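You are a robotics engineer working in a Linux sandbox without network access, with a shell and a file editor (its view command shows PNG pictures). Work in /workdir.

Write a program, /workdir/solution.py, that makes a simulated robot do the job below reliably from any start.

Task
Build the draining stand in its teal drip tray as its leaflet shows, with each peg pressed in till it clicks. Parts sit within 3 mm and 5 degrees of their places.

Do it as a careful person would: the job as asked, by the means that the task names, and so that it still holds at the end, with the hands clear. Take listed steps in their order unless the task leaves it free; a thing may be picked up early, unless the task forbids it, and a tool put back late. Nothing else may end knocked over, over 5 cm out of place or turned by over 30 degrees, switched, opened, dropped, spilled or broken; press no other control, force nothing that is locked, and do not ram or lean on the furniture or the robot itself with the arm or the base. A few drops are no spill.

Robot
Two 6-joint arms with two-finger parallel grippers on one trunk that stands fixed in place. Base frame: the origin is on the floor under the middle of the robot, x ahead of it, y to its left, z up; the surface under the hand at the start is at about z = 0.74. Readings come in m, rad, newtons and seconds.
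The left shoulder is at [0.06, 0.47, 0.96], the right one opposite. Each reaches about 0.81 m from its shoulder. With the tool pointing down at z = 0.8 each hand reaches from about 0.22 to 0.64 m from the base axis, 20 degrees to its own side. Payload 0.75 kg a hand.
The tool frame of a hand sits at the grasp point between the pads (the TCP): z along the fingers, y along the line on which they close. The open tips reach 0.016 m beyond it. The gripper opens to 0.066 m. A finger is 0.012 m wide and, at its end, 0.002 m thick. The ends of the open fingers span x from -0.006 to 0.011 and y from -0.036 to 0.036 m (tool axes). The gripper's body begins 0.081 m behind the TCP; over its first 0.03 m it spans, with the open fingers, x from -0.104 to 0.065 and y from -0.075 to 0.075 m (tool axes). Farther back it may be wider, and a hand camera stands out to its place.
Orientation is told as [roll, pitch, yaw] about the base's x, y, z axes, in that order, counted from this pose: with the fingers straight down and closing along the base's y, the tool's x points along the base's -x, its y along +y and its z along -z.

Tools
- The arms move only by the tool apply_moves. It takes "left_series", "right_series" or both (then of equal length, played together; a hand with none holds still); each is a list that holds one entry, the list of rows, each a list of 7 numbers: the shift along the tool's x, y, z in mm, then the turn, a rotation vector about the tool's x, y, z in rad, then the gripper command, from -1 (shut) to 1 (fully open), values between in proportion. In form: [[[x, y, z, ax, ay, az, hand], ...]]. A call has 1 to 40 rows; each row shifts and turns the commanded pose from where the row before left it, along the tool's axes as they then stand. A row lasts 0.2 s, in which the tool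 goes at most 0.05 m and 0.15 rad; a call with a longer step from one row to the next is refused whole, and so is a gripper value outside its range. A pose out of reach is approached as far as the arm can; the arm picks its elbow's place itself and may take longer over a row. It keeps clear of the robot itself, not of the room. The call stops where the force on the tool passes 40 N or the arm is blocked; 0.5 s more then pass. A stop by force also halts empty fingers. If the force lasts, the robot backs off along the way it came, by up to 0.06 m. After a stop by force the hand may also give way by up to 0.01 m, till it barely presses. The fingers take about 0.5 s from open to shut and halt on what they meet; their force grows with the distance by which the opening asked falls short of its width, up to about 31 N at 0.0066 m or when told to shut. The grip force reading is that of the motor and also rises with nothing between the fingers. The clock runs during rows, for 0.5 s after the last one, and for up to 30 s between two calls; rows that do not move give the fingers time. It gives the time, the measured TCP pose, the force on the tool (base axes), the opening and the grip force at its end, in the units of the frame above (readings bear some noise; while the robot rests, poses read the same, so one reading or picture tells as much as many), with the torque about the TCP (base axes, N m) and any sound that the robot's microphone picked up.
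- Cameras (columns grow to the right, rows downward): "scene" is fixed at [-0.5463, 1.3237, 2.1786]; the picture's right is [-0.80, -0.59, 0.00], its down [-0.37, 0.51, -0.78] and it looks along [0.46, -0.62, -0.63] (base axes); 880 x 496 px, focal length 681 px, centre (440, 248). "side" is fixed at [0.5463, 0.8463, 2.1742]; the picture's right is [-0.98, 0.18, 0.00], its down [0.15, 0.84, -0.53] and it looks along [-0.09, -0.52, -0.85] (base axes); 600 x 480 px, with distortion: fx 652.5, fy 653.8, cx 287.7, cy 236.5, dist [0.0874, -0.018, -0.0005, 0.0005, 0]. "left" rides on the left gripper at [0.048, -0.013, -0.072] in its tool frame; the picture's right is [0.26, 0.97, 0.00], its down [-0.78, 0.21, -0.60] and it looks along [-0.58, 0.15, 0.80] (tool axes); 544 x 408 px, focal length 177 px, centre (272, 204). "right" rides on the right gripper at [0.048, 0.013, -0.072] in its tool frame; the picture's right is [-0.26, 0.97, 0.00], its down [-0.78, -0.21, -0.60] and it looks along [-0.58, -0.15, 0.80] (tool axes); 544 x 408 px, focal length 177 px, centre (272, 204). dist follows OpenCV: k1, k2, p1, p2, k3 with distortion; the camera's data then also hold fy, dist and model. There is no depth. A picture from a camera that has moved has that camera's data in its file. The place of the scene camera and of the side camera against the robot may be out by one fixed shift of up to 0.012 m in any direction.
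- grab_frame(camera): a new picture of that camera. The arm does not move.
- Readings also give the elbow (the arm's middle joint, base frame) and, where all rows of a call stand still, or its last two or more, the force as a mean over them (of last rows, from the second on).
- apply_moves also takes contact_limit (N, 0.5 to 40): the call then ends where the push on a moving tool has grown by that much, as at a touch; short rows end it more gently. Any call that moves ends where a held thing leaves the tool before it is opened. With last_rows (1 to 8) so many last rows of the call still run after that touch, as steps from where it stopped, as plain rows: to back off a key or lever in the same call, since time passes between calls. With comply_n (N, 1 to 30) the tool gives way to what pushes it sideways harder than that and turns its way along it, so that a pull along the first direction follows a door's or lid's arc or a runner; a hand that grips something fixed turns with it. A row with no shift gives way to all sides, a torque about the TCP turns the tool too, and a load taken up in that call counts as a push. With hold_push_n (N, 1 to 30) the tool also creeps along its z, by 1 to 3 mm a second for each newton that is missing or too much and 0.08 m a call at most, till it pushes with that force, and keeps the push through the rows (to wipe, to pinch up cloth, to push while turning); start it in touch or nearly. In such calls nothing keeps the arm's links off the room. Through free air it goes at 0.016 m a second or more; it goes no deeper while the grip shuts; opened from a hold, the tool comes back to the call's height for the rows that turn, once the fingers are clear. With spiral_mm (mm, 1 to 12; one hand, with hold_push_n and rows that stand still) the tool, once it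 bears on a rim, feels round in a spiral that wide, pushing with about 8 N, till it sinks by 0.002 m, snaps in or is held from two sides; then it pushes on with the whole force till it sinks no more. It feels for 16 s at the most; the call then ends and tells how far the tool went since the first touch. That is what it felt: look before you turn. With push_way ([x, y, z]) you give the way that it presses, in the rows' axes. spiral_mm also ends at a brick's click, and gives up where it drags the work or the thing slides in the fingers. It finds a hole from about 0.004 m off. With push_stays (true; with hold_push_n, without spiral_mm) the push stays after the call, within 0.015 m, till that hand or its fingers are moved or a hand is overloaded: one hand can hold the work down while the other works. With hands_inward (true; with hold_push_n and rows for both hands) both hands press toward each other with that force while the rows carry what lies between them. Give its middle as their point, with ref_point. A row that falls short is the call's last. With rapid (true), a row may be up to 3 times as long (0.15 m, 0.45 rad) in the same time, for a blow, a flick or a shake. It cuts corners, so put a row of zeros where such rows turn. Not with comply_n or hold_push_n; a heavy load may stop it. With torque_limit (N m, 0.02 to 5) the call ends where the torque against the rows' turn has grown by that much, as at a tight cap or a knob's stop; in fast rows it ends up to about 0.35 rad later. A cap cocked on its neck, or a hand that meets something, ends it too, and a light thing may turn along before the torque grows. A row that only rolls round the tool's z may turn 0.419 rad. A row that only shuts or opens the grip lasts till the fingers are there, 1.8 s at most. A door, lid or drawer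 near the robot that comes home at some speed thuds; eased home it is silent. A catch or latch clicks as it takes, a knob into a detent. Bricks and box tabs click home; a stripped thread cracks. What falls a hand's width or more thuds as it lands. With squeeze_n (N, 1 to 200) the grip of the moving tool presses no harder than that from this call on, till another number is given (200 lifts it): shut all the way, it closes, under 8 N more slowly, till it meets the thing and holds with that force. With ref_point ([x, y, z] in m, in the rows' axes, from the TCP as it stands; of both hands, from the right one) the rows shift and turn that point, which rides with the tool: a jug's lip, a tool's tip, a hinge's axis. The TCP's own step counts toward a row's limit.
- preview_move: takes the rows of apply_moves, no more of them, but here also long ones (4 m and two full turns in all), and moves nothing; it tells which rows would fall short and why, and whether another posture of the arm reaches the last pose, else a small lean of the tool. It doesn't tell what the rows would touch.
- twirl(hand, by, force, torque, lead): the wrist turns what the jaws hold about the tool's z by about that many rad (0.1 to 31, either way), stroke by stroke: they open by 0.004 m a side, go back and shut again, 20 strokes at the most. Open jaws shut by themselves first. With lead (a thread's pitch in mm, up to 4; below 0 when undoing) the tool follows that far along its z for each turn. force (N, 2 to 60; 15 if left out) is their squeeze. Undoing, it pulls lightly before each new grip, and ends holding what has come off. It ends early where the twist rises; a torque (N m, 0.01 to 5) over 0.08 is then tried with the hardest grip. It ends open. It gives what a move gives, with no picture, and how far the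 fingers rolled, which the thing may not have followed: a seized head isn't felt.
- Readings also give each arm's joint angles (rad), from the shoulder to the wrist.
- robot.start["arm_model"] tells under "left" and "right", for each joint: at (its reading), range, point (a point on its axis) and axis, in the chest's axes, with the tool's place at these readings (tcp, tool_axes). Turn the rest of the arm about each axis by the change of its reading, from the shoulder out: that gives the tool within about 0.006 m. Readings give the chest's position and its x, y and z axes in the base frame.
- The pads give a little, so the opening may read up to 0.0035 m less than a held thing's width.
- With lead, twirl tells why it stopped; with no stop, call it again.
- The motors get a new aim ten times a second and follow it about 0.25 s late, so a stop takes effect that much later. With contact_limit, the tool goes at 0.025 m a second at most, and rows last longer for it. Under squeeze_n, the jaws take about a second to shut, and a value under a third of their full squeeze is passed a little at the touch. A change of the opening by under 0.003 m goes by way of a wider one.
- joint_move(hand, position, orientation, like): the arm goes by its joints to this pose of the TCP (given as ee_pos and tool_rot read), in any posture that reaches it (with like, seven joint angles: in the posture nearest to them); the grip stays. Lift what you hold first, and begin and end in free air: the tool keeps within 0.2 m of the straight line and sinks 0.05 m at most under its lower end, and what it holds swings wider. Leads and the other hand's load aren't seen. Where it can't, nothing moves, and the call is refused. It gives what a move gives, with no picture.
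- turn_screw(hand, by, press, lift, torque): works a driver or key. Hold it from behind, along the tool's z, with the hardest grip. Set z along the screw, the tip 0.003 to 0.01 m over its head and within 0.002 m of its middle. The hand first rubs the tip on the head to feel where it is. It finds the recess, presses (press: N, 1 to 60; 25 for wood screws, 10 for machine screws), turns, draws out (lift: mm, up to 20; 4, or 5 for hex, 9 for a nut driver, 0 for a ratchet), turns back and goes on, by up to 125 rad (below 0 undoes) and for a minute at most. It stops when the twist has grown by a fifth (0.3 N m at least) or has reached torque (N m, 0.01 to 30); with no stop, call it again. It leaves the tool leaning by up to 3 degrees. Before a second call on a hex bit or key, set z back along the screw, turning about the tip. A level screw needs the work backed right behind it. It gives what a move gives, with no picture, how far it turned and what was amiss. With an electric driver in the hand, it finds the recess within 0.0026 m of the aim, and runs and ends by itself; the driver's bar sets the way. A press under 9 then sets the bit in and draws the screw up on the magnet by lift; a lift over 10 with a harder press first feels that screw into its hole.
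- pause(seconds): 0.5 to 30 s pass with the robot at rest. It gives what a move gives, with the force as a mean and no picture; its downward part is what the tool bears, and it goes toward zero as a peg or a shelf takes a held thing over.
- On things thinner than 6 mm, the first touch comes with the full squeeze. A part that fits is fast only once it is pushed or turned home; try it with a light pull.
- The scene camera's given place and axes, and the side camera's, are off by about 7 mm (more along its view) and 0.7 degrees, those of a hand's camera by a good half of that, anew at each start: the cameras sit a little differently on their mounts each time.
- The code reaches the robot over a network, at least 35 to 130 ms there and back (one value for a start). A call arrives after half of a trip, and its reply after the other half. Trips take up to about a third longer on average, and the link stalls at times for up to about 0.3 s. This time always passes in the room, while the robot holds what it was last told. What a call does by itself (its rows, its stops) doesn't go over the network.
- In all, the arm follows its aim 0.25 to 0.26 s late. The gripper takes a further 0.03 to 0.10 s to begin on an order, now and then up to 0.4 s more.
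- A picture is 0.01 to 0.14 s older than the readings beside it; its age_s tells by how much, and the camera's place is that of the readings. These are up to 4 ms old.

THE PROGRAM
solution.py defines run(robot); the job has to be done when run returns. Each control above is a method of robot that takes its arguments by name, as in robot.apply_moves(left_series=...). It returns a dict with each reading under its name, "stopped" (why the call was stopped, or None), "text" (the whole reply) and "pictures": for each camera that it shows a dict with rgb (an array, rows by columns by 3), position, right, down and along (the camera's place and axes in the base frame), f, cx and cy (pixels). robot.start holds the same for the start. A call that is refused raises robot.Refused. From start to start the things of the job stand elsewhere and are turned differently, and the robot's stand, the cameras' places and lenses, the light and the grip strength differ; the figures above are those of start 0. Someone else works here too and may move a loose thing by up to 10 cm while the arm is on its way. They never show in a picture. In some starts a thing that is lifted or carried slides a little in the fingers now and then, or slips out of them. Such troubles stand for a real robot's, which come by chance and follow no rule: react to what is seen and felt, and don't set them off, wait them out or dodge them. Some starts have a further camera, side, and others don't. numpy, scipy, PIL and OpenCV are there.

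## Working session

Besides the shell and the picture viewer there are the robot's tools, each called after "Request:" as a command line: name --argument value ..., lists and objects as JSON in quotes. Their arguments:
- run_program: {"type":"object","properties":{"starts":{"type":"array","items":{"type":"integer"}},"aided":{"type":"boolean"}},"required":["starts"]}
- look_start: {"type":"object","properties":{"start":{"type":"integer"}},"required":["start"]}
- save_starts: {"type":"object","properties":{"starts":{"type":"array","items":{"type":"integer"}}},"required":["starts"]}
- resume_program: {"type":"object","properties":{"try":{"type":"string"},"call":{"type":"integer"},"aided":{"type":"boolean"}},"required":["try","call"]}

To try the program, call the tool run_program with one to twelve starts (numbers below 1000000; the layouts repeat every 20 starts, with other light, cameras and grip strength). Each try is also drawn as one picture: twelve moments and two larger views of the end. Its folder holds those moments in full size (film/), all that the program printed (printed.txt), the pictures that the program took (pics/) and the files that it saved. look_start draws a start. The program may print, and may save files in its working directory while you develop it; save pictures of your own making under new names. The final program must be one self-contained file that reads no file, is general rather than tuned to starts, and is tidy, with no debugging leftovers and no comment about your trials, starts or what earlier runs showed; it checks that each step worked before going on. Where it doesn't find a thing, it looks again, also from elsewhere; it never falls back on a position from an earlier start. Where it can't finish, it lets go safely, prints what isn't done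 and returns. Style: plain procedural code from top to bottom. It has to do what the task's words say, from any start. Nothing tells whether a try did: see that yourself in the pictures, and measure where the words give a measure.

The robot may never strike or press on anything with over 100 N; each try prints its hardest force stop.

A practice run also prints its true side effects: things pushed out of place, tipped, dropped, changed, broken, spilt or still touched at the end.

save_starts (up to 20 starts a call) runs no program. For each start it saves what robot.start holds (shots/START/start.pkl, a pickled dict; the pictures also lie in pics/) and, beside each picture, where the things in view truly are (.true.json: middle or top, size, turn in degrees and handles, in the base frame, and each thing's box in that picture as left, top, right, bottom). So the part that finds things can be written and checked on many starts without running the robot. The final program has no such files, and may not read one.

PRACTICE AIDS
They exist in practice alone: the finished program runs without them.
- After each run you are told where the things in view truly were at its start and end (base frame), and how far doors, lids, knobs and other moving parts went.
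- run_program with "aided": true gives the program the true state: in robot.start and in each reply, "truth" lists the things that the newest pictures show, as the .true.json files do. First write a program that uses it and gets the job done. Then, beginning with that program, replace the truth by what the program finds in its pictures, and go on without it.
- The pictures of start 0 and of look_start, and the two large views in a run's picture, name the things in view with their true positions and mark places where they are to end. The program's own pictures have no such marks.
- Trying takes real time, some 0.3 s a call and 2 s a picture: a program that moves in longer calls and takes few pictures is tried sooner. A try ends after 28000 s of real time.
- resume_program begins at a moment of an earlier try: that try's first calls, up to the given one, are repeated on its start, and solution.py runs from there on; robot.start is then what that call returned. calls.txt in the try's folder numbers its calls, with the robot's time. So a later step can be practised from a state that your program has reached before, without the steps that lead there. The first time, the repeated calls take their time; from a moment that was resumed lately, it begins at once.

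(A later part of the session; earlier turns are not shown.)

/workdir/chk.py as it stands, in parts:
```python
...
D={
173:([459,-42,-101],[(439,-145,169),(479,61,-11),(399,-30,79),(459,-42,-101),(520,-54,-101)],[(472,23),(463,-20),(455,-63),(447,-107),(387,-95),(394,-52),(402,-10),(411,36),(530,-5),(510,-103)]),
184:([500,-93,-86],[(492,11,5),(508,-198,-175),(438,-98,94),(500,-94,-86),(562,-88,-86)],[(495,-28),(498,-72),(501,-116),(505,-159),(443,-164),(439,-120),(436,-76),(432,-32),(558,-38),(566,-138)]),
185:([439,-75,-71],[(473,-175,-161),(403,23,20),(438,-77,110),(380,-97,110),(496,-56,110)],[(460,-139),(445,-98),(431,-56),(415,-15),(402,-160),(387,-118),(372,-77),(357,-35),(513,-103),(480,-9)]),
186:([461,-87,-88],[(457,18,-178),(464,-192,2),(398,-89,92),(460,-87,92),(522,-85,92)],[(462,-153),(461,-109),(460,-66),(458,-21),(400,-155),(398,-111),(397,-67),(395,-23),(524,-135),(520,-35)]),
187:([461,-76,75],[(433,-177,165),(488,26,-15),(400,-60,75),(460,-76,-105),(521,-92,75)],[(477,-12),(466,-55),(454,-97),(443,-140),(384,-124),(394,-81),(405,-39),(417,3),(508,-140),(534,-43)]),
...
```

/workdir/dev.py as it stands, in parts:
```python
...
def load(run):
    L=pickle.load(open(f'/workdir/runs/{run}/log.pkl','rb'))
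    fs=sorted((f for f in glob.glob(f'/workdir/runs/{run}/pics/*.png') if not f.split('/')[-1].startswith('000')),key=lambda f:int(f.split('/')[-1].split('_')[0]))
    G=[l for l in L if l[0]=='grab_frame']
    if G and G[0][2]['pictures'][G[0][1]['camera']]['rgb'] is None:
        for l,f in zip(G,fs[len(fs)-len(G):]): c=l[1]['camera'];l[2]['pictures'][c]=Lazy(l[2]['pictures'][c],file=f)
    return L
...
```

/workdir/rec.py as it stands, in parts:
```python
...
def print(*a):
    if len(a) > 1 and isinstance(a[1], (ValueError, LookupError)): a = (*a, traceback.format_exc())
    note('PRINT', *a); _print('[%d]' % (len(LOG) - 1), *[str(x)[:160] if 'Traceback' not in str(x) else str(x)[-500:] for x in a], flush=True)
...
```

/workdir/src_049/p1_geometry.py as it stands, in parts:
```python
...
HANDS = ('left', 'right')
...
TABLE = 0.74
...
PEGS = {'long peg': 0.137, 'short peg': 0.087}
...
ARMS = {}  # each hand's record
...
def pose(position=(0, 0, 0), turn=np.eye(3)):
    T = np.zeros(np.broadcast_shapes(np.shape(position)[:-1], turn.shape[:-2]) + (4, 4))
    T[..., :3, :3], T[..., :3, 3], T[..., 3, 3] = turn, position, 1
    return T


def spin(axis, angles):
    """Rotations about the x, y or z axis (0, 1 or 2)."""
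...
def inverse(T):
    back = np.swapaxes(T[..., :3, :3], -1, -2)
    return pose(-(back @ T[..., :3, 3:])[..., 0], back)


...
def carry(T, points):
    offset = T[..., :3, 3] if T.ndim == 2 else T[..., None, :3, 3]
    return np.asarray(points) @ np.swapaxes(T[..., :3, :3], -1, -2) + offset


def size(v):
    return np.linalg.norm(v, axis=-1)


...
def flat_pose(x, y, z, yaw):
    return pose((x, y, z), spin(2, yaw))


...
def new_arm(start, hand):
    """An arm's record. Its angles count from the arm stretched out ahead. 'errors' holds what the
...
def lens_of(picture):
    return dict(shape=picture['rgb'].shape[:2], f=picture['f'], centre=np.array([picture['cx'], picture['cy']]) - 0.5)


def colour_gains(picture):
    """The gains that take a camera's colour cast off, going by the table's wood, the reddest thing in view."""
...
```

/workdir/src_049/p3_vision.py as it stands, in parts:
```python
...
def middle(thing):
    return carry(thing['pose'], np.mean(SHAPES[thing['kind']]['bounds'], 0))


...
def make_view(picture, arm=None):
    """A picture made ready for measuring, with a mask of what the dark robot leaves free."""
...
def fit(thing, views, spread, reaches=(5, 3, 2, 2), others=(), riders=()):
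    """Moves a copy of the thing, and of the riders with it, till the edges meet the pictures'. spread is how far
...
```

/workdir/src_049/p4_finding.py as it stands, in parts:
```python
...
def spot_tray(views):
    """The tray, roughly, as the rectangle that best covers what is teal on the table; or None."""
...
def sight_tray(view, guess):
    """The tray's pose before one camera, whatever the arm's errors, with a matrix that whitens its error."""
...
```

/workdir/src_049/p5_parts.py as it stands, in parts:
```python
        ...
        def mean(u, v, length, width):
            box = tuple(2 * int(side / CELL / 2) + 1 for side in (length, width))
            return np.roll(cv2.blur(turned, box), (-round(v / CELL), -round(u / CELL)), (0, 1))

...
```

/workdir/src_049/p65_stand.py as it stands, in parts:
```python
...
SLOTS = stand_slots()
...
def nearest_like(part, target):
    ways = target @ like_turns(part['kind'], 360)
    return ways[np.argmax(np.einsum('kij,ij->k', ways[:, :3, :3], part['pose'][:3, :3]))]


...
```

View /workdir/runs/049_start191/film.png

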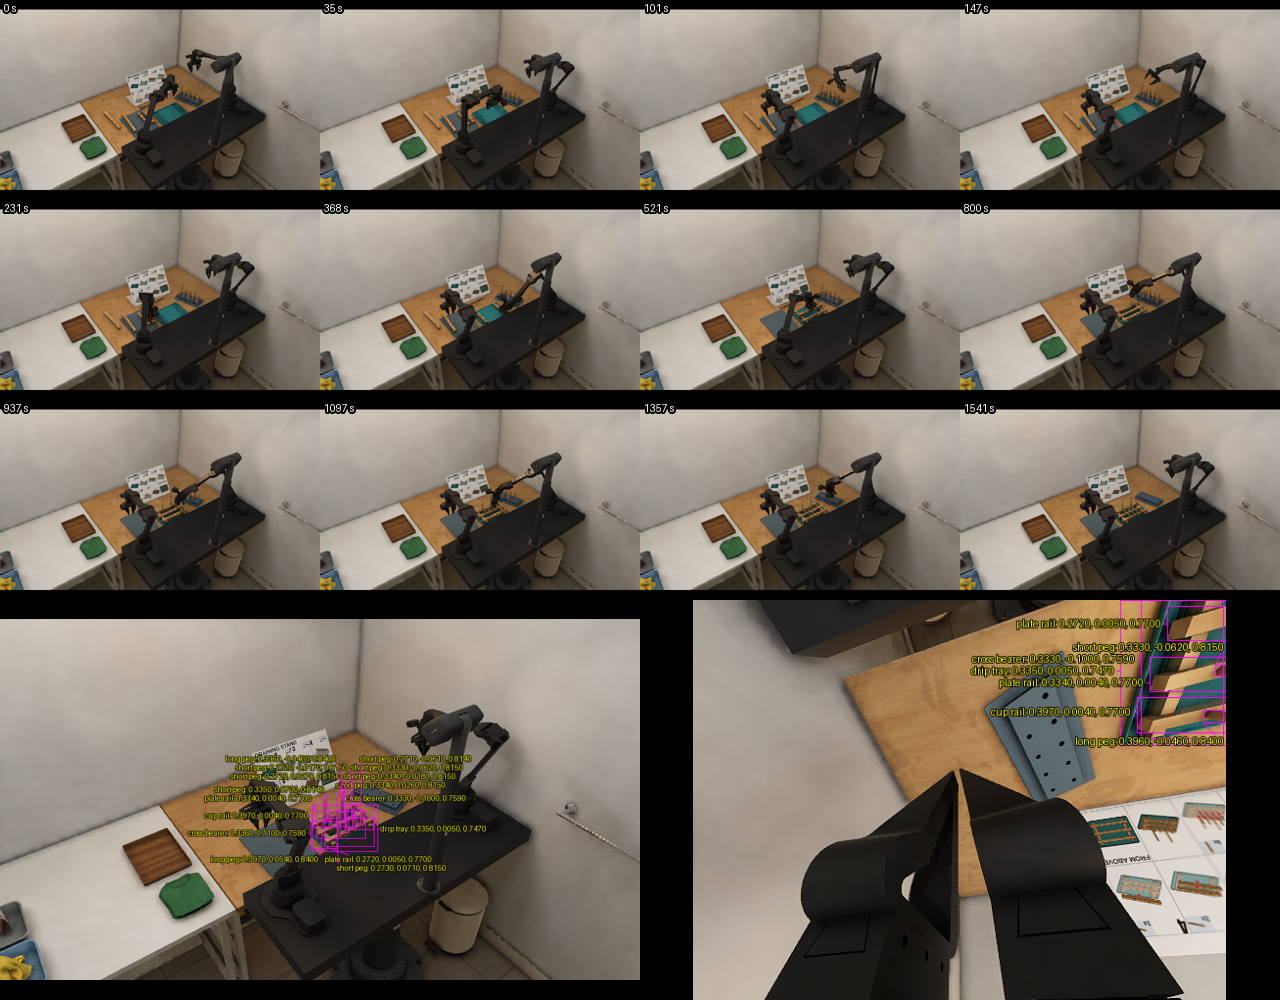

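```bash
cd /workdir; cat src/p3_vision.py src/p4_finding.py; ls runs/049_start185/pics | tail -12; tail -15 runs/049_start185/calls.txt | cut -c1-200; cat runs/049_start185/pics/$(ls runs/049_start185/pics | grep json | tail -1)
```

```text
# ---------------------------------------------------------------- shapes

def segment(a, b, spacing=0.005):
    """Points along an edge, each with the edge's direction."""
    a, b = np.array(a, float), np.array(b, float)
    count = max(2, int(size(b - a) / spacing))
    along = (np.arange(count) + 1.0) / (count + 1.0)
    return np.c_[a + along[:, None] * (b - a), np.tile(unit(b - a), (count, 1))]


def arc(centre, radius, angles):
    c, s, zero = np.cos(angles), np.sin(angles), np.zeros(len(angles))
    return np.c_[centre + radius * np.c_[c, s, zero], -s, c, zero]


def bar_shape(length, height, notches, depth, notched, holes):
    """Edges and solid boxes of a bar: x along it, z up, origin in its middle."""
    top, floor, side = notched * height / 2, notched * (height / 2 - depth), WIDTH / 2
    cuts = [-length / 2] + [n + s * NOTCH / 2 for n in notches for s in (-1, 1)] + [length / 2]
    profile, boxes = [(-length / 2, -top)], [((-length / 2, -side, -top), (length / 2, side, floor))]
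    for i, (a, b) in enumerate(zip(cuts, cuts[1:])):
        profile += [(a, floor if i % 2 else top), (b, floor if i % 2 else top)]
        if i % 2 == 0:
            boxes.append(((a, -side, -top), (b, side, top)))
    profile.append((length / 2, -top))
    edges = []
    for (x0, z0), (x1, z1) in zip(profile, profile[1:] + profile[:1]):
        edges += [segment((x0, y, z0), (x1, y, z1)) for y in (-side, side)]
        edges.append(segment((x0, -side, z0), (x0, side, z0), 0.003))
    rims = [arc((x, 0, height / 2), HOLE_RADIUS, np.arange(12) * np.pi / 6) for x in holes]
    return dict(edges=np.vstack(edges), rims=np.vstack(rims) if rims else np.zeros((0, 6)),
                boxes=np.sort(np.array(boxes), axis=1))


def tray_shape():
    """The tray's outline, counter-clockwise, with the origin in the middle of its underside."""
    x, y = TRAY_SIZE[:2] / 2
    r = TRAY_CORNER
    edges = [segment((x, r - y, 0), (x, y - r, 0)), segment((x - r, y, 0), (r - x, y, 0)),
             segment((-x, y - r, 0), (-x, r - y, 0)), segment((r - x, -y, 0), (x - r, -y, 0))]
    boxes = [((-x, -y, 0), (x, y, TRAY_FLOOR))]
    for side in (-1, 1):
        boxes += [((side * x, -y, 0), (side * (x - 0.005), y, TRAY_SIZE[2])),
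                  ((-x, side * y, 0), (x, side * (y - 0.005), TRAY_SIZE[2]))]
        boxes += [((pocket + side * 0.011, -0.09, 0), (pocket + side * 0.014, 0.09, FENCE_TOP)) for pocket in POCKETS]
    boxes = np.sort(np.array(boxes), axis=1)
    return dict(edges=np.vstack(edges), boxes=boxes, solids=boxes)


def peg_shape(length):
    """A peg stands along z with the origin at its tip."""
    r = PEG_RADIUS * 0.9
    return dict(boxes=np.array([((-r, -r, TENON), (r, r, length)), ((-r / 2, -r / 2, 0), (r / 2, r / 2, TENON))]))


def with_bounds(shape):
    low, high = shape['boxes'][:, 0].min(0), shape['boxes'][:, 1].max(0)
    return {'solids': [(low, high)], **shape, 'bounds': (low, high), 'radius': size(high - low) / 2}


# The unseen boxes stand for what may be on the table before it has been looked over.
SHAPES = {kind: with_bounds(shape) for kind, shape in {
    'tray': tray_shape(),
    'leaflet': dict(boxes=np.array([((0, -0.215, -0.02), (0.15, 0.215, 0.305))])),
    'holder': dict(boxes=np.array([((-0.122, -0.048, 0), (0.122, 0.048, 0.028))])),
    'platform': dict(boxes=np.array([((-0.3, -0.6, 0), (0.17, 0.6, 0.095))])),
    'unseen back': dict(boxes=np.array([((0, -0.25, 0), (0.2, 0.3, 0.28))])),
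    'unseen side': dict(boxes=np.array([((0.25, -0.5, 0), (0.7, -0.2, 0.15))])),
    **{kind: bar_shape(**sizes) for kind, sizes in BARS.items()},
    **{kind: peg_shape(length) for kind, length in PEGS.items()}}.items()}
PLAIN, TEAL_EDGE, DARK_TO_LIGHT, PEG_END = range(4)  # the sorts of edges


def hidden(thing, eye, points, shrink=0.0):
    """Which points the thing's boxes hide from the eye."""
    back = inverse(thing['pose'])
    start = carry(back, eye)
    rays = (carry(back, points) - start)[:, None]
    rays = np.where(np.abs(rays) < 1e-9, 1e-9, rays)
    boxes = SHAPES[thing['kind']]['boxes']
    a, b = (boxes[:, 0] + shrink - start) / rays, (boxes[:, 1] - shrink - start) / rays
    enter, leave = np.minimum(a, b).max(2), np.maximum(a, b).min(2)
    return ((enter < leave) & (enter < 1) & (leave > 0)).any(1)


def middle(thing):
    return carry(thing['pose'], np.mean(SHAPES[thing['kind']]['bounds'], 0))


def in_between(other, eye, thing):
    """Whether the other thing may hide some of the thing from the eye."""
    rays = [middle(each) - eye for each in (other, thing)]
    spans = [SHAPES[each['kind']]['radius'] / size(ray) for each, ray in zip((other, thing), rays)]
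    return max(spans) > 0.7 or size(unit(rays[0]) - unit(rays[1])) < 1.2 * sum(spans)


def flanks(radius, low, high, eye, spacing):
    grazed = np.arctan2(eye[1], eye[0]) + np.arccos(min(radius / size(eye[:2]), 1)) * np.array([1, -1])
    return np.vstack([segment((x, y, low), (x, y, high), spacing) for x, y in arc((0, 0, 0), radius, grazed)[:, :2]])


def round_end(radius, level, way, eye):
    """The outline of a rod's rounded end, which lies at this level and points up (way 1) or down (way -1)."""
    angles = np.arange(-7.5, 8) * np.pi / 8
    edge = arc((0, 0, level - way * ROUNDING), radius - ROUNDING, np.arctan2(eye[1], eye[0]) + angles)
    outward, toward = np.cross(edge[:, 3:], UP), unit(eye - edge[:, :3]) * (1, 1, way)
    slant = np.arctan(-(outward * toward).sum(1) / toward[:, 2])
    shown = np.where(slant > 0, np.abs(np.cos(angles)) + np.abs(toward[:, 2]) > 0.7, toward[:, 2] > 0.6)
    slant = np.where(slant > 0, slant, np.pi / 4)[:, None]
    edge[:, :3] += ROUNDING * (np.cos(slant) * outward + np.sin(slant) * way * UP)
    return edge[shown]


def clear_of(radius, low, high, edges, eye):
    """The edges that the eye sees neither behind nor before a rod between two levels."""
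    rays = edges[:, :3] - eye
    shares = (np.linspace(low, high, 7)[:, None] - eye[2]) / rays[:, 2]
    return edges[size(eye[:2] + shares[..., None] * rays[:, :2]).min(0) > radius + 0.0005]


def peg_outline(length, eye):
    """The silhouette of a peg as seen from the eye, given in the peg's axes, and its edges' sorts."""
    shaft = np.vstack([flanks(PEG_RADIUS, TENON, length - ROUNDING, eye, 0.005), round_end(PEG_RADIUS, length, 1, eye)])
    tenon = np.vstack([flanks(TENON_RADIUS, 0, TENON, eye, 0.004), round_end(TENON_RADIUS, 0, -1, eye)])
    end = np.vstack([clear_of(PEG_RADIUS, TENON + 0.001, 2 * TENON, tenon, eye),
                     clear_of(TENON_RADIUS, 0.001, TENON, round_end(PEG_RADIUS, TENON, -1, eye), eye)])
    return np.vstack([shaft, end]), np.repeat([PLAIN, PEG_END], [len(shaft), len(end)])


def tray_outline(eye):
    """The tray's silhouette and the upper edges of those sides of the fences that face a near eye."""
    rim = SHAPES['tray']['edges'].copy()
    outward = np.cross(rim[:, 3:], UP)
    distance = ((rim[:, :3] - eye) * outward).sum(1)
    wall = TRAY_WALL[((distance[:, None] + TRAY_WALL[:, 0]) / (eye[2] - TRAY_WALL[:, 1])).argmax(1)]
    rim[:, :3] += outward * wall[:, :1] + UP * wall[:, 1:]
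    fences = [np.zeros((0, 6))]
    for pocket in POCKETS:
        for step in np.array([(1, 0, 0), (-1, 0, 0), (0, 1, 0), (0, -1, 0)]):
            ridge = (pocket, 0, FENCE_TOP) + step * POCKET_HALF
            aside = (eye - ridge) @ step
            facing = step * (1 if aside > 0.15 * eye[2] else -1)
            along = np.cross(facing, UP) * (POCKET_HALF - 0.004)
            fences.append(segment(ridge + 0.0011 * facing - along, ridge + 0.0011 * facing + along))
    fences = np.vstack(fences)
    fences = fences[size(fences[:, :3] - eye) < 0.3]
    return np.vstack([rim, fences]), np.r_[np.full(len(rim), TEAL_EDGE), np.full(len(fences), DARK_TO_LIGHT)]


def outline(thing, eye):
    """The thing's edges as seen from the eye: points with directions in its own axes, and their sorts."""
    kind, shape = thing['kind'], SHAPES[thing['kind']]
    local = carry(inverse(thing['pose']), eye)
    if kind == 'tray':
        return tray_outline(local)
    if kind in PEGS:
        edges, sorts = peg_outline(PEGS[kind], local)
        shown = edges[:, 2] > (0.02 if thing.get('sunk') else -1)
        return edges[shown], sorts[shown]
    edges = np.vstack([shape['edges'], shape['rims']])
    sorts = np.r_[np.full(len(shape['edges']), PLAIN), np.full(len(shape['rims']), DARK_TO_LIGHT)]
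    shown = ~hidden(thing, eye, carry(thing['pose'], edges[:, :3]), shrink=0.00005)
    return edges[shown], sorts[shown]


# ---------------------------------------------------------------- pictures

def finger_mask(arm, margin):
    """Where the hand's own fingers may be in its camera's picture, with a margin of some pixels."""
    mask = np.zeros(arm['lens']['shape'], np.uint8)
    opening = arm['width'] if arm['load'] else arm['opening']
    for finger in np.split(hand_balls(opening)[:2 * len(FINGER), :3], 2):
        pixels = project(dict(arm['lens'], pose=eye_in_tool(arm)), finger)
        hull = cv2.convexHull(pixels[pixels[:, 0] > -5e3].astype(np.int32))
        cv2.polylines(cv2.fillConvexPoly(mask, hull, 1), [hull], True, 1, 2 * margin)
    mask[-24:] = 1
    return mask > 0


def make_view(picture, arm=None):
    """A picture made ready for measuring, with a mask of what the dark robot leaves free."""
    image = cv2.GaussianBlur(picture['rgb'].astype(np.float32), (0, 0), 0.7) * (arm['gains'] if arm else 1)
    image /= np.percentile(image.max(2), 85)
    red, green, blue = np.moveaxis(cv2.GaussianBlur(image, (0, 0), 1.0), 2, 0)
    bright = np.maximum(np.maximum(red, green), blue)
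    view = dict(lens_of(picture), image=image, pose=camera_pose(picture))
    dark = bright < 0.16
    if arm is not None:
        fingers, tint = finger_mask(arm, 2), blue / (red + 0.001)
        tint /= np.median(tint[fingers & (bright <= np.median(bright[fingers]))])
        grey = (tint > 0.9) & (tint < 1.4) & (green < 1.15 * red)
        dark |= finger_mask(arm, 12) & grey & (bright < 0.4)
        dark |= fingers & (tint > 0.7) & (bright < np.where(grey, 0.6, 0.35))
    dark = cv2.morphologyEx(dark.astype(np.uint8), cv2.MORPH_OPEN, np.ones((5, 5), np.uint8))
    _, patches, stats, _ = cv2.connectedComponentsWithStats(dark)
    robot = (dark > 0) & (stats[:, cv2.CC_STAT_AREA] > 600)[patches]
    free = cv2.distanceTransform(np.pad(~robot, 1).astype(np.uint8), cv2.DIST_L2, 3)[1:-1, 1:-1]
    teal = ((np.minimum(green, 1.15 * blue) - red) / (green + red + 0.05) > 0.22).astype(np.float32)
    view.update(free=free, teal=teal)
    if arm is not None:
        view['arm'] = arm
        view['q'] = joints_for(arm, view['pose'] @ inverse(arm['mount']), NO_ERRORS)
        place_view(view)
    return view


def place_view(view):
    view['pose'] = tool_pose(view['arm'], view['q']) @ eye_in_tool(view['arm'])


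def project(view, points):
    """Pixels of points; those behind the camera land outside the picture."""
    local = carry(inverse(view['pose']), points)
    depth = local[..., 2:]
    return np.where(depth > 0.01, local[..., :2] / np.maximum(depth, 0.01) * view['f'] + view['centre'], -1e4)


def sample(image, pixels):
    """The image's values at the pixels, and zero outside it."""
    shape = pixels.shape[:-1] + image.shape[2:]
    if pixels.size == 0:
        return np.zeros(shape)
    grid = np.ascontiguousarray(pixels, np.float32).reshape(len(pixels), -1, 2)
    return cv2.remap(image, grid, None, cv2.INTER_LINEAR, borderMode=cv2.BORDER_CONSTANT).reshape(shape)


# ---------------------------------------------------------------- fitting edges

def edge_pixels(thing, view, edges):
    """Where edge points lie in the picture, and the edges' normals there."""
    pixels = project(view, carry(thing['pose'], edges[:, :3]))
    along = unit(project(view, carry(thing['pose'], edges[:, :3] + 1e-4 * edges[:, 3:])) - pixels)
    return pixels, along[:, ::-1] * (-1, 1)


def edge_marks(thing, view, others):
    """The edge points that this view should show clearly, and their sorts."""
    eye = view['pose'][:3, 3]
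    edges, sorts = outline(thing, eye)
    points = carry(thing['pose'], edges[:, :3])
    pixels, normals = edge_pixels(thing, view, edges)
    keep = (sample(view['free'], pixels) > 4) & (size(points - eye) < 0.6)
    for other in others:
        if keep.any() and in_between(other, eye, thing):
            keep[keep] = ~hidden(other, eye, points[keep], shrink=-0.001)
    edges, sorts, pixels, normals = (a[keep] for a in (edges, sorts, pixels, normals))
    i, j = cKDTree(pixels).query_pairs(5.5, output_type='ndarray').T
    crowded = ((np.abs(((pixels[i] - pixels[j]) * normals[i]).sum(1)) < 2.5)
               & (size(np.cross(edges[i, :3] - edges[j, :3], edges[i, 3:])) > 0.003)
               & (np.abs((normals[i] * normals[j]).sum(1)) > 0.8))
    keep = ~np.isin(np.arange(len(edges)), np.r_[i[crowded], j[crowded]]) | (sorts != PLAIN)
    return edges[keep], sorts[keep]


def find_edges(view, sorts, pixels, normals, reach):
    """For each mark, how far along its normal the picture's edge lies, and how sharp that edge is."""
    step = 0.5 if reach < 10 else 1.0
    offsets = np.arange(-reach - 2 * step, reach + 2.5 * step, step)
    line = pixels[:, None] + offsets[:, None] * normals[:, None]
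    aside = 1.3 * normals[:, None, ::-1] * (-1, 1) * (sorts != DARK_TO_LIGHT)[:, None, None]
    colours = sum(sample(view['image'], line + k * aside) for k in (-1, 0, 1)) / 3
    slope = (colours[:, 2:] - colours[:, :-2]) / (2 * step)
    sharp = np.linalg.norm(slope, axis=2) / np.sqrt(3)
    sharp[sorts == TEAL_EDGE] = (slope @ (1, -0.5, -0.5))[sorts == TEAL_EDGE]
    sharp[sorts == DARK_TO_LIGHT] = slope.mean(2)[sorts == DARK_TO_LIGHT]
    before, at, after = sharp[:, :-2], sharp[:, 1:-1], sharp[:, 2:]
    offsets = offsets[2:-2]
    crests = (at >= before) & (at > after) & (sample(view['free'], line[:, 2:-2]) > 3)
    rim = sorts == TEAL_EDGE
    if rim.any():
        inside = sample(view['teal'], line[rim, 2:-2] - 2.5 * normals[rim, None])
        beyond = sample(view['image'], line[rim, 2:-2] + 2.5 * normals[rim, None])
        crests[rim] &= (inside > 0.5) & (beyond[..., 0] > 0.35) & (beyond[..., 0] > 1.1 * beyond[..., 1])
    end = sorts == PEG_END
    if end.any():
        crests[end] &= sample(view['image'], line[end, 2:-2] - 1.5 * normals[end, None])[..., 0] > 0.25
    rating = np.where(crests, np.sqrt(np.maximum(at, 0)), 0) * np.exp(-0.5 * (offsets / reach) ** 2)
    best = np.arange(len(pixels)), rating.argmax(1)
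    bend = np.minimum(before[best] + after[best] - 2 * at[best], -1e-9)
    found = offsets[best[1]] + step * np.clip(0.5 * (before[best] - after[best]) / bend, -1, 1)
    return found, np.where(crests[best], at[best], 0)


def spread_about(frame, spread):
    """A spread of shifts and turns about a frame in a thing, as a matrix in the thing's own axes."""
    matrix = np.kron(np.eye(2), frame[:3, :3])
    matrix[:3, 3:] = np.cross(frame[:3, 3], frame[:3, :3].T).T
    return matrix * spread


def measure_edges(thing, view, others, reach, frame):
    """For each mark: how a step of the frame moves it across its edge, how far off it is, and its weight."""
    edges, sorts = edge_marks(thing, view, others)
    if len(edges) == 0:
        return np.zeros((0, 8))
    pixels, normals = edge_pixels(thing, view, edges)
    found, sharp = find_edges(view, sorts, pixels, normals, reach)
    points, relative = carry(inverse(frame) @ thing['pose'], edges[:, :3]), inverse(view['pose']) @ frame
    local = carry(relative, points)
    pull = np.c_[normals, -(normals * local[:, :2]).sum(1) / local[:, 2]] * view['f'] / local[:, 2:] @ relative[:3, :3]
    weights = np.clip((sharp - np.where(sorts == TEAL_EDGE, 0.02, 0.006)) / 0.025, 0, 1)
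    weights *= (sorts != DARK_TO_LIGHT) | (reach < 8)
    return np.c_[pull, np.cross(points, pull), found, weights]


def fit(thing, views, spread, reaches=(5, 3, 2, 2), others=(), riders=()):
    """Moves a copy of the thing, and of the riders with it, till the edges meet the pictures'. spread is how far
    it may be off. The copy also tells the share of edges met, their number and the pose's information."""
    prior, group = thing['pose'], [thing, *riders]
    others = [other for other in others if not any(other is member for member in group)]
    spread = np.diag(spread) if np.ndim(spread) == 1 else spread
    stiffness = np.linalg.inv(spread @ spread.T)
    thing = dict(thing, met=0.0, marks=0, information=np.zeros((6, 6)))
    for reach in reaches:
        copies = [dict(member, pose=thing['pose'] @ inverse(prior) @ member['pose']) for member in group]
        marks = [measure_edges(copy, view, others + copies[:i] + copies[i + 1:], reach, thing['pose'])
                 for view in views for i, copy in enumerate(copies)]
        marks = np.vstack([np.zeros((0, 8)), *marks])
        if len(marks) == 0:
            return dict(thing, met=0.0, marks=0)
        rows, misses, weights = marks[:, :6], marks[:, 6], marks[:, 7]
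        scale = 4.0 * min(1.0, 40 * np.sqrt(len(views)) / max(weights.sum(), 1.0))
        drift, step = difference(prior, thing['pose']), np.zeros(6)
        for width in np.geomspace(reach, max(0.5, reach / 6), 5):
            trust = scale * weights / (1 + ((misses - rows @ step) / width) ** 2) ** 2
            information = rows.T @ (rows * trust[:, None])
            step = np.linalg.solve(information + stiffness, rows.T @ (trust * misses) - stiffness @ drift)
        left = misses - rows @ step
        thing.update(pose=moved(thing['pose'], step), information=information, marks=len(left),
                     met=float(np.mean((np.abs(left) < 0.9) * np.minimum(2 * weights, 1))))
    return thing

# ---------------------------------------------------------------- the tray and the arms' errors

def spot_tray(views):
    """The tray, roughly, as the rectangle that best covers what is teal on the table; or None."""
    corner, cell = np.array([0.05, -0.55]), 0.004
    x, y = np.meshgrid(corner[0] + cell * np.arange(200), corner[1] + cell * np.arange(275))
    cells, votes = np.dstack([x, y, np.full(x.shape, TABLE + 0.009)]), np.zeros(x.shape, np.float32)
    for view in views:
        pixels = project(view, cells)
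        red, green, _ = np.moveaxis(sample(view['image'], pixels), 2, 0)
        bare = (red > 0.3) & (red > 0.75 * green)
        votes += (sample(view['teal'], pixels) - 0.7 * bare) * (sample(view['free'], pixels) > 2)
    x, y = np.meshgrid(*[cell * np.arange(-46, 47)] * 2)
    best = (0.0, None)
    for yaw in np.radians(np.arange(-90, 90, 2)):
        u, v = x * np.cos(yaw) + y * np.sin(yaw), y * np.cos(yaw) - x * np.sin(yaw)
        cover = (np.abs(u) < TRAY_SIZE[0] / 2) & (np.abs(v) < TRAY_SIZE[1] / 2)
        score = cv2.filter2D(votes, -1, (cover / cover.sum()).astype(np.float32), borderType=cv2.BORDER_CONSTANT)
        _, top, _, at = cv2.minMaxLoc(score)
        if top > best[0]:
            best = (top, flat_pose(*(corner + cell * np.array(at)), TABLE, yaw))
    return dict(kind='tray', pose=best[1]) if best[0] > 0.1 else None


def sight_tray(view, guess):
    """The tray's pose before one camera, whatever the arm's errors, with a matrix that whitens its error."""
    loose = (0.04, 0.04, 0.02, 0.08, 0.08, 0.15)
    reaches = (25, 16, 10, 6, 3, 2, 2)
    found = fit(guess, [view], loose, reaches)
    if found['met'] < 0.6:
        spotted = spot_tray([view])
        if spotted is not None:
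            found = max(found, fit(spotted, [view], loose, reaches), key=lambda tray: tray['met'])
    if found['met'] < 0.4 or found['marks'] < 50:
        return None
    if found['pose'][:2, 0] @ guess['pose'][:2, 0] < 0:
        half_turn = np.diag([-1.0, -1, 1, -1, -1, 1])
        found.update(pose=found['pose'] @ pose(turn=spin(2, np.pi)),
                     information=half_turn @ found['information'] @ half_turn)
    spread = np.linalg.inv(found['information'] + np.diag(np.array(loose) ** -2.0))
    spread += np.diag(np.array([0.0004] * 3 + [0.0012] * 3) ** 2)
    return dict(view=view, relative=inverse(view['pose']) @ found['pose'], pose=found['pose'],
                whiten=np.linalg.inv(np.linalg.cholesky(spread)))


ERROR_SPREAD = np.array([0.003] * 3 + [0.01, 0.01, 0.03] + [0.02, 0.02, 0.07, 0.05, 0.07]
                        + [0.006] * 3 + [0.005] * 3)


def error_effect(arm, q, errors, point):
    """The camera's pose, and how each of the arm's errors shifts and turns what it sees at a point."""
    tool, axes, pivots = chain(arm, q, errors)
    eye = tool @ eye_in_tool(arm, errors)
    turns = np.vstack([np.zeros((3, 3)), np.eye(3), axes[1:], np.zeros((3, 3)), eye[:3, :3].T])
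    pivots = np.vstack([np.tile(arm['shoulder'], (6, 1)), pivots[1:], np.tile(eye[:3, 3], (6, 1))])
    shifts = np.cross(turns, point - pivots)
    shifts[:3], shifts[11:14] = np.eye(3), eye[:3, :3].T
    return eye, np.c_[shifts, turns].T


def solve_errors(sightings, moved_at):
    """Both arms' errors from their sightings of the tray, which may have been moved before one of them."""
    errors = np.zeros((2, 17))
    trays = np.array([(*s['pose'][:2, 3], heading(s['pose'])) for s in (sightings[0], sightings[-1])])
    stiffness = np.r_[np.tile(ERROR_SPREAD, 2), np.full(6, 10.0)] ** -2.0
    for width in (100, 30, 10, 5, 3, 3, 3):
        normal, pull, misses = np.diag(stiffness), -stiffness * np.r_[errors.ravel(), np.zeros(6)], []
        for i, sighting in enumerate(sightings):
            view, side, spell = sighting['view'], HANDS.index(sighting['view']['arm']['hand']), int(i >= moved_at)
            tray = flat_pose(*trays[spell, :2], TABLE, trays[spell, 2])
            eye, effect = error_effect(view['arm'], view['q'], errors[side], tray[:3, 3])
            rows = np.zeros((6, 40))
            rows[:, 17 * side:17 * side + 17] = effect
            rows[:, 34 + 3 * spell:37 + 3 * spell] = -np.eye(6)[:, (0, 1, 5)]
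            rows = sighting['whiten'] @ np.kron(np.eye(2), tray[:3, :3].T) @ rows
            miss = sighting['whiten'] @ difference(eye @ sighting['relative'], tray)
            misses.append(np.linalg.norm(miss))
            weight = 1 / (1 + (misses[-1] / width) ** 2)
            normal, pull = normal + weight * rows.T @ rows, pull + weight * rows.T @ miss
        step = np.linalg.solve(normal, pull)
        errors, trays = errors + step[:34].reshape(2, 17), trays + step[34:].reshape(2, 3)
    misses = np.array(misses)
    return dict(errors=errors, tray=flat_pose(*trays[1, :2], TABLE, trays[1, 2]), misses=misses, moved_at=moved_at,
                cost=9 * np.log1p((misses / 3) ** 2).sum() + ((errors / ERROR_SPREAD) ** 2).sum())

666_left.json
666_left.png
668_left.json
668_left.png
672_right.json
672_right.png
674_right.json
674_right.png
676_right.json
676_right.png
678_right.json
678_right.png
608 1326.4 s grab_frame
609 1333.3 s apply_moves
610 1333.3 s grab_frame
611 1335.9 s apply_moves
612 1336.0 s grab_frame
613 1341.4 s apply_moves
614 1345.6 s apply_moves
615 1345.7 s grab_frame
616 1350.7 s apply_moves
617 1350.7 s grab_frame
618 1353.9 s apply_moves
619 1354.0 s grab_frame
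620 1357.6 s apply_moves
621 1357.6 s grab_frame
622 1369.5 s apply_moves
{"position": [0.3465, -0.1697, 0.9991], "right": [-0.74, -0.5821, -0.3372], "down": [-0.654, 0.5051, 0.5632], "along": [-0.1575, 0.6373, -0.7544], "f": 176.9, "cx": 272.0, "cy": 204.0, "age_s": 0.128}
```

```bash
cd /workdir; cat >> chk.py <<'EOF'
print()
np.set_printoptions(precision=1,suppress=True,linewidth=200)
for s,(t,b,p) in D.items():
    a=np.radians(t[2]);R=np.array([[np.cos(a),-np.sin(a)],[np.sin(a),np.cos(a)]])
    B=(np.array(b)[:,:2]-t[:2])@R;P=(np.array(p)-t[:2])@R;sg=np.sign(B[4,1]);B*=sg;P*=sg
    ob=B-SB[np.linalg.norm(B[:,None]-SB,axis=2).argmin(1)];ip=np.linalg.norm(P[:,None]-SP,axis=2).argmin(1);op=P-SP[ip]
    out=[];rel=[]
    for r in (2,3,4):
        m=abs(P[:,1]-B[r,1])<10;out.append(np.r_[op[m],[ob[r]]].mean(0));rel+=list(np.linalg.norm(op[m]-ob[r],axis=1))
    print(s,'bearers',ob[0],ob[1],'rails with pegs',*out,'peg from its hole <= %.1f'%max(rel))
EOF
python3 chk.py | tail -12
```

```text
173 bearers [-0.1  0. ] [ 0.1 -0. ] rails with pegs [-0.1  0.5] [-0.2  0.2] [0.1 0.2] peg from its hole <= 2.0
184 bearers [ 0.7 -0.7] [0.3 0.7] rails with pegs [ 0.6 -0.6] [ 0.8 -0.3] [-0.7  0.2] peg from its hole <= 1.4
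185 bearers [ 0.6 -0.4] [ 0.6 -2.1] rails with pegs [ 1.5 -1.8] [ 1.8 -1.5] [ 0.7 -1.6] peg from its hole <= 1.6
186 bearers [-0.1 -0.3] [ 0.  -0.7] rails with pegs [-0.2 -1.4] [ 0.2 -0.8] [ 0.1 -1. ] peg from its hole <= 1.3
187 bearers [-0.2 -0.9] [-0.5 -0.3] rails with pegs [ 0.5 -1. ] [ 0.3 -1. ] [-0.4  0. ] peg from its hole <= 1.1
188 bearers [-0.5 -0.9] [-0.7 -1. ] rails with pegs [-0.9 -1.3] [-1.6 -0.8] [-0.6 -0.6] peg from its hole <= 2.4
189 bearers [-0.1 -1.5] [-0.6 -0.7] rails with pegs [-0.  -1.8] [-0.8 -1.3] [-0.9 -1.1] peg from its hole <= 0.9
190 bearers [ 0.8 -0.5] [ 1.1 -1.6] rails with pegs [ 0.9 -1.7] [-0.1 -1.9] [ 1.2 -0.6] peg from its hole <= 1.5
191 bearers [ 0.  -0.2] [-0.  -0.8] rails with pegs [ 1.1 -1. ] [ 1. -1.] [-0.1 -0.3] peg from its hole <= 0.9
192 bearers [0.1 0. ] [ 0.6 -1.3] rails with pegs [ 0.5 -0.4] [ 0.6 -0.4] [0.2 0.4] peg from its hole <= 1.0
193 bearers [ 1.2 -0.8] [0.9 0.2] rails with pegs [ 1.6 -0.8] [ 1.4 -0.8] [ 1.3 -0.6] peg from its hole <= 1.0
194 bearers [-0.6  0. ] [-0.6 -1.9] rails with pegs [-0.5 -1.4] [-1.6 -1.2] [ 0.4 -0.7] peg from its hole <= 2.5
```

```bash
cd /workdir; cat > t72.py <<'EOF'
# end state measured in the last hand pictures, against the tray itself
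from dev import *
import io,contextlib
with contextlib.redirect_stdout(io.StringIO()): from chk import D
np.set_printoptions(precision=1)
for s in map(int,sys.argv[1:]):
    start=pickle.load(open(f'shots/{s%20}/start.pkl','rb'))
    fs=sorted(glob.glob(f'runs/049_start{s}/pics/*.png'),key=lambda f:int(f.split('/')[-1].split('_')[0]))
    pic=lambda f:dict(json.load(open(f[:-3]+'json')),rgb=cv2.imread(f)[...,::-1].copy())
    for h in HANDS:
        ARMS[h]=new_arm(start,h);p=pic(f'runs/049_start{s}/pics/000_{h}.png');ARMS[h].update(gains=colour_gains(p),lens=lens_of(p),opening=0.02)
    t,b,p=D[s];T=flat_pose(t[0]/1e3,t[1]/1e3,TABLE,np.radians(t[2]))
    if (np.array(b[4][:2])-t[:2])@T[:2,1]<0: T=T@pose(turn=spin(2,np.pi))
    tray=dict(kind='tray',pose=T);parts=[dict(kind=x['kind'],pose=T@x['seat'],sunk='hole' if x['kind'] in PEGS else None) for x in SLOTS]
    V=[];rng=np.random.default_rng(0)
    for f in fs[-8:]:
        v=make_view(pic(f),ARMS[f.split('_')[-1][:-4]]);g=sight_tray(v,tray);G=[g['pose']] if g else []
        sp=spot_tray([v]);G+=[T]+([nearest_like(tray,sp['pose'])] if sp else [])
        best=max((fit(dict(tray,pose=x),[v],(0.04,0.04,0.02,0.08,0.08,0.15),r,parts) for x in G for r in ((25,16,10,6,3,2,2),(6,3,2,2))),key=lambda x:x['met'])
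        if best['met']>0.6 and best['marks']>80: v['pose']=T@inverse(best['pose'])@v['pose'];V.append(v)
    for it in range(3):
        parts=[fit(x,V,(0.003,0.003,0.001,0.02,0.02,0.02),(4,2,2),[o for o in parts+[tray] if o is not x]) for x in parts]
        for v in V: v['pose']=T@inverse(fit(tray,[v],(0.003,)*3+(0.02,)*3,(2,2),[],parts)['pose'])@v['pose']
    off=np.array([(carry(inverse(T),middle(x))-middle(dict(x,pose=sl['seat'])))*1000 for x,sl in zip(parts,SLOTS)])
    print(s,len(V),'views; offsets mm',size(off),'max %.1f'%size(off).max(),'tilt max %.1f'%max(np.degrees(np.arccos(x['pose'][2,2])) for x in parts),'met %.2f'%min(x['met'] for x in parts),'mean peg',off[5:].mean(0))
EOF
python3 t72.py 173 184 185 186 187 188 189 190 191 192 193 194
```

```text
173 3 views; offsets mm [0.9 4.6 4.3 2.4 0.6 0.5 0.9 1.2 1.8 2.1 3.4 3.6 2.3 4.6 2.7] max 4.6 tilt max 3.2 met 0.37 mean peg [ 0.2 -0.3 -1.4]
184 6 views; offsets mm [1.  1.1 1.4 1.2 0.9 3.2 1.  2.6 2.1 1.3 2.1 2.7 3.2 1.4 1.8] max 3.2 tilt max 2.3 met 0.51 mean peg [ 0.5 -0.1 -1.2]
185 4 views; offsets mm [1.1 1.7 2.2 1.8 2.5 1.5 1.1 1.  3.1 1.6 1.7 2.2 1.3 2.  2.2] max 3.1 tilt max 3.2 met 0.48 mean peg [ 1.  -0.9  0.1]
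186 4 views; offsets mm [3.9 4.3 3.4 2.3 4.7 6.4 3.9 4.3 3.9 3.1 3.2 3.4 3.  3.5 2.6] max 6.4 tilt max 5.2 met 0.25 mean peg [ 0.5 -2.1  0.9]
187 0 views; offsets mm [0. 0. 0. 0. 0. 0. 0. 0. 0. 0. 0. 0. 0. 0. 0.] max 0.0 tilt max 0.0 met 0.00 mean peg [ 0.  0. -0.]
188 6 views; offsets mm [4.1 1.4 2.5 1.9 0.8 2.4 2.4 3.1 1.5 3.  2.3 2.7 4.  5.3 5.3] max 5.3 tilt max 1.7 met 0.49 mean peg [-0.8 -0.2  0.9]
189 4 views; offsets mm [3.7 2.2 1.5 1.1 0.9 3.8 3.1 4.1 1.5 2.7 2.  2.6 2.  1.6 1.5] max 4.1 tilt max 5.6 met 0.53 mean peg [-0.1 -0.9 -0.7]
190 5 views; offsets mm [0.7 0.9 1.6 0.7 1.2 2.1 1.1 1.3 1.7 0.9 2.1 2.4 1.1 1.6 1.1] max 2.4 tilt max 2.1 met 0.66 mean peg [ 0.4 -0.3 -0.8]
191 3 views; offsets mm [0.2 1.9 1.3 1.4 0.4 1.5 0.7 2.2 2.4 2.7 2.9 2.4 2.3 2.7 2.8] max 2.9 tilt max 2.7 met 0.64 mean peg [ 1.5 -0.5  0.7]
192 7 views; offsets mm [0.5 1.3 1.  0.1 0.6 1.1 0.5 2.  1.3 0.6 0.7 1.6 1.9 1.3 0.8] max 2.0 tilt max 1.1 met 0.60 mean peg [ 0.4  0.1 -0.7]
193 4 views; offsets mm [2.5 1.4 1.9 3.4 4.6 0.6 1.6 1.9 2.3 1.8 5.1 6.8 3.1 2.  1.9] max 6.8 tilt max 3.4 met 0.40 mean peg [ 0.4 -0.8  0.1]
194 4 views; offsets mm [1.4 1.4 0.9 0.9 1.5 1.7 2.7 1.7 2.5 1.9 1.8 0.8 1.4 1.4 1.3] max 2.7 tilt max 4.3 met 0.73 mean peg [ 0.3 -0.1 -1. ]
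```

```bash
cd /workdir; cat > t73.py <<'EOF'
# exact poses that agree with every rounded true figure: how far is the worst part from its nominal place in the tray?
import io,contextlib,numpy as np
with contextlib.redirect_stdout(io.StringIO()): from chk import D,SB,SP
rng=np.random.default_rng(0);N=400000;M=4000
rot=lambda a:np.exp(1j*np.radians(a));U=lambda n:rng.uniform(-.5,.5,n)
for s,(t,b,p) in D.items():
    tc=t[0]+1j*t[1];ty=t[2]+(180 if ((b[4][0]+1j*b[4][1]-tc)/rot(t[2])).imag<0 else 0)
    TC=tc+U(M)+1j*U(M);TR=rot(ty+U(M));worst=np.zeros(M);P=np.array([x+1j*y for x,y in p]);S=SP[:,0]+1j*SP[:,1]
    nom=S[np.abs(((P-tc)/rot(ty))[:,None]-S).argmin(1)];kept=[]
    for r in b[2:]:
        lane=62*round(((r[0]+1j*r[1]-tc)/rot(ty)).imag/62);m=nom.imag==lane
        C=r[0]+1j*r[1]+U(N)+1j*U(N);R=rot(ty+(r[2]-ty+90)%180-90+U(N))
        Q=C[:,None]+R[:,None]*nom[m].real+0.25*(rng.normal(size=(N,m.sum()))+1j*rng.normal(size=(N,m.sum())))
        ok=((abs((Q-P[m]).real)<.5)&(abs((Q-P[m]).imag)<.5)).all(1);kept.append(int(ok.sum()));Q=Q[ok][rng.integers(ok.sum(),size=M)]
        worst=np.maximum(worst,np.abs((Q-TC[:,None])/TR[:,None]-nom[m]).max(1))
    print(s,'worst peg: median %.1f mm, 5-95%% %.1f-%.1f, share over 3 mm %.0f%%'%(*np.percentile(worst,(50,5,95)),100*(worst>3).mean()),kept)
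EOF
python3 t73.py
```

```text
Traceback (most recent call last):
  File "/workdir/t73.py", line 14, in <module>
    ok=((abs((Q-P[m]).real)<.5)&(abs((Q-P[m]).imag)<.5)).all(1);kept.append(int(ok.sum()));Q=Q[ok][rng.integers(ok.sum(),size=M)]
                                                                                                   ~~~~~~~~~~~~^^^^^^^^^^^^^^^^^
  File "numpy/random/_generator.pyx", line 677, in numpy.random._generator.Generator.integers
  File "numpy/random/_bounded_integers.pyx", line 1334, in numpy.random._bounded_integers._rand_int64
ValueError: high <= 0
```

```bash
cd /workdir; python3 - <<'EOF'
import io,contextlib,numpy as np
with contextlib.redirect_stdout(io.StringIO()): from chk import D,SB,SP
np.set_printoptions(precision=1,suppress=True,linewidth=220)
for s,(t,b,p) in D.items():
    a=np.radians(t[2]);R=np.array([[np.cos(a),-np.sin(a)],[np.sin(a),np.cos(a)]])
    B=(np.array(b)[:,:2]-t[:2])@R;P=(np.array(p)-t[:2])@R;sg=np.sign(B[4,1]);B*=sg;P*=sg
    ob=B-SB[np.linalg.norm(B[:,None]-SB,axis=2).argmin(1)];ip=np.linalg.norm(P[:,None]-SP,axis=2).argmin(1);op=P-SP[ip]
    r=2+np.abs(P[:,1,None]-B[2:,1]).argmin(1);rel=op-ob[r]
    print(s,'along',rel[:,0],'across',rel[:,1])
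EOF
sed -i 's/+0.25\*(rng/+0.5*(rng/' t73.py; python3 t73.py
```

```text
173 along [-0.3 -0.4 -0.6  0.1  0.1  0.5  1.8 -1.1 -0.   0. ] across [ 0.4 -0.3  0.1  0.6  0.6 -0.7 -0.9 -0.8  0.5 -0.5]
184 along [-0.2 -0.1  0.  -0.8  0.2  0.  -0.1 -0.3 -0.2  0.2] across [-0.4 -0.5 -0.5  0.5  0.4 -0.5 -0.5 -1.4 -0.5  0.5]
185 along [-0.2  0.1 -0.1 -0.1  0.7  0.1  0.5 -0.1 -0.   0.4] across [ 0.6 -0.2  0.2 -1.6  0.3 -0.2 -1.1 -1.6  0.8  0.2]
186 along [ 0.   0.   1.  -0.   0.  -0.  -0.  -0.1  0.  -0. ] across [-0.3  0.2  0.7  0.3 -0.3 -0.8 -0.2 -0.7  0.3 -0.3]
187 along [-0.2  0.2 -0.2  0.2 -0.  -0.2  0.4  0.7 -0.3 -0.7] across [-0.1  0.4 -0.4  0.1  1.1 -0.4 -0.6  0.1 -0.1 -0.1]
188 along [ 0.4  0.1 -0.2  0.5 -0.7 -1.  -1.2 -2.4  0.2 -0.2] across [ 0.1 -0.3 -0.7 -1.2 -0.8 -1.2 -0.6  0.1 -0.3  0.3]
189 along [-0.2  0.4 -0.2  0.2  0.2 -0.4  0.2 -0.1 -0.5 -0.6] across [ 0.3 -0.5 -0.5 -0.3 -0.3  0.5  0.5 -0.7  0.8  0.1]
190 along [-0.1 -0.1 -0.   0.   0.  -0.   0.9 -0.1  0.1 -0. ] across [ 0.5 -0.8 -1.2 -1.5 -1.5 -1.2 -0.9 -0.5  0.4  0.6]
191 along [-0.  0. -0.  0. -0.  0. -0.  0.  0.  0.] across [-0.2 -0.4  0.4  0.2 -0.2 -0.4  0.4  0.2 -0.1 -0.9]
192 along [-0.8 -0.8 -0.2 -0.5 -0.5  0.2 -0.2 -0.2 -0.   0. ] across [-0.6  0.3 -0.  -0.1  0.3  0.  -0.   0.9  0.2 -0.2]
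193 along [-0.1  0.6  0.4  0.1 -0.9 -0.6 -0.4 -0.1  0.2 -0.2] across [-0.6 -0.1  0.3  0.6  0.4  0.1 -0.3 -0.6 -0.5  0.5]
194 along [-0.4 -0.2 -0.9 -0.7 -0.7 -0.9 -1.1 -2.3  0.2 -0.2] across [-0.1 -0.7 -0.2 -0.8 -0.8 -0.2  0.4  1.1 -0.3  0.3]
173 worst peg: median 1.7 mm, 5-95% 1.2-2.4, share over 3 mm 0% [3, 1815, 30818]
184 worst peg: median 1.7 mm, 5-95% 1.1-2.4, share over 3 mm 0% [763, 1279, 26566]
185 worst peg: median 3.4 mm, 5-95% 2.6-4.3, share over 3 mm 80% [1289, 904, 13922]
186 worst peg: median 2.0 mm, 5-95% 1.4-2.7, share over 3 mm 0% [2463, 915, 41560]
187 worst peg: median 1.9 mm, 5-95% 1.3-2.6, share over 3 mm 0% [316, 3328, 26652]Traceback (most recent call last):
  File "/workdir/t73.py", line 14, in <module>
    ok=((abs((Q-P[m]).real)<.5)&(abs((Q-P[m]).imag)<.5)).all(1);kept.append(int(ok.sum()));Q=Q[ok][rng.integers(ok.sum(),size=M)]
                                                                                                   ~~~~~~~~~~~~^^^^^^^^^^^^^^^^^
  File "numpy/random/_generator.pyx", line 677, in numpy.random._generator.Generator.integers
  File "numpy/random/_bounded_integers.pyx", line 1334, in numpy.random._bounded_integers._rand_int64
ValueError: high <= 0
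```

```bash
cd /workdir; ls runs | cut -d_ -f1 | sort | uniq -c | tail -12; cat > t74.py <<'EOF'
import pickle,glob,sys,numpy as np
np.set_printoptions(precision=1,suppress=True,linewidth=220)
SP=np.array([(x,y) for y in(-62,0) for x in(-66,-22,22,66)]+[(-50,62),(50,62)])
for d in sorted(sum((glob.glob(f'runs/{r}_*') for r in sys.argv[1:]),[])):
    try: L=pickle.load(open(d+'/log.pkl','rb'))
    except Exception: continue
    T=[l[2]['truth'] for l in L if l[0]=='grab_frame' and 'truth' in l[2]]
    if not T: continue
    t=max(T[-4:],key=lambda t:sum('peg' in x['name'] for x in t))
    pegs=[x for x in t if 'peg' in x['name'] and x['foot_top_z'][0]>0.765]
    if pegs: print(d,[x['tilt'] for x in pegs],[round(x['foot_top_z'][0]*1000)-770 for x in pegs])
EOF
python3 t74.py 040 041 042 045
```

```text
      1 038
      1 039
      1 040
      1 041
     12 042
     12 043
     12 044
     12 045
     12 046
     12 047
      6 048
     12 049
runs/041_start0 [9, 6, 9, 9, 0, 2, 0] [181, 175, 168, 162, 1, 2, 1]
runs/042_start41 [0, 0, 0, 0, 0, 0, 1, 0, 0, 0] [1, 1, 1, 1, 1, 1, 1, 1, 1, 1]
runs/042_start42 [0, 0, 0, 0, 1, 0, 0, 2, 0, 0] [1, 1, 1, 1, 1, 1, 1, 1, 1, 1]
runs/042_start44 [0, 0, 0, 0, 0, 1, 2, 3, 0, 0] [2, 1, 1, 1, 1, 1, 1, 1, 1, 1]
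runs/042_start46 [0, 0, 1, 1, 1, 1, 1, 1, 0, 0] [2, 1, 1, 1, 1, 1, 1, 1, 1, 1]
runs/042_start49 [0, 0, 0, 0, 0, 1, 1, 0, 0, 0] [1, 1, 2, 1, 2, 2, 1, 1, 1, 1]
runs/042_start50 [0, 0, 0, 0, 0, 1, 2, 2, 0, 0] [1, 1, 1, 1, 1, 1, 1, 1, 1, 1]
runs/042_start52 [0, 0, 0, 0, 0, 0, 1, 1, 0, 0] [1, 1, 1, 1, 1, 1, 1, 1, 1, 1]
runs/042_start53 [0, 0, 0, 0, 0, 1, 0, 0, 0, 0] [1, 1, 1, 1, 2, 2, 1, 1, 1, 1]
runs/042_start55 [0, 0, 0, 0, 0, 0, 2, 1, 0, 0] [1, 1, 1, 1, 1, 1, 1, 1, 1, 1]
runs/042_start58 [1] [1]
runs/042_start59 [0, 0, 0, 0, 0, 1, 0, 2, 0, 0] [1, 1, 1, 1, 1, 1, 1, 1, 1, 1]
runs/045_start144 [0, 0, 0, 0, 0, 0, 1, 2, 0, 0] [1, 1, 1, 1, 1, 1, 1, 1, 2, 1]
runs/045_start147 [0, 0, 0, 0, 0, 0, 1, 3, 0, 0] [2, 1, 1, 1, 1, 1, 1, 1, 1, 1]
runs/045_start148 [0, 0, 0, 0, 1, 1, 1, 3, 0, 0] [1, 1, 1, 1, 1, 1, 1, 1, 1, 1]
runs/045_start149 [0, 0, 0, 0, 0, 0, 1, 1, 0, 0] [1, 1, 1, 1, 1, 1, 1, 1, 1, 1]
runs/045_start150 [6] [34]
runs/045_start151 [0, 0, 0, 0, 1, 1, 0, 1, 0, 0] [1, 2, 1, 1, 2, 1, 1, 1, 1, 1]
runs/045_start152 [0, 0, 0, 0, 0, 0, 1, 2, 0, 0] [1, 1, 1, 1, 1, 1, 1, 1, 1, 1]
runs/045_start157 [0, 0, 0, 0, 0, 1, 1, 1, 0, 0] [1, 1, 1, 1, 1, 1, 1, 1, 1, 1]
runs/045_start158 [0, 0, 0, 0, 1, 0, 0, 0, 0, 0] [2, 1, 1, 1, 1, 1, 1, 1, 1, 1]
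```

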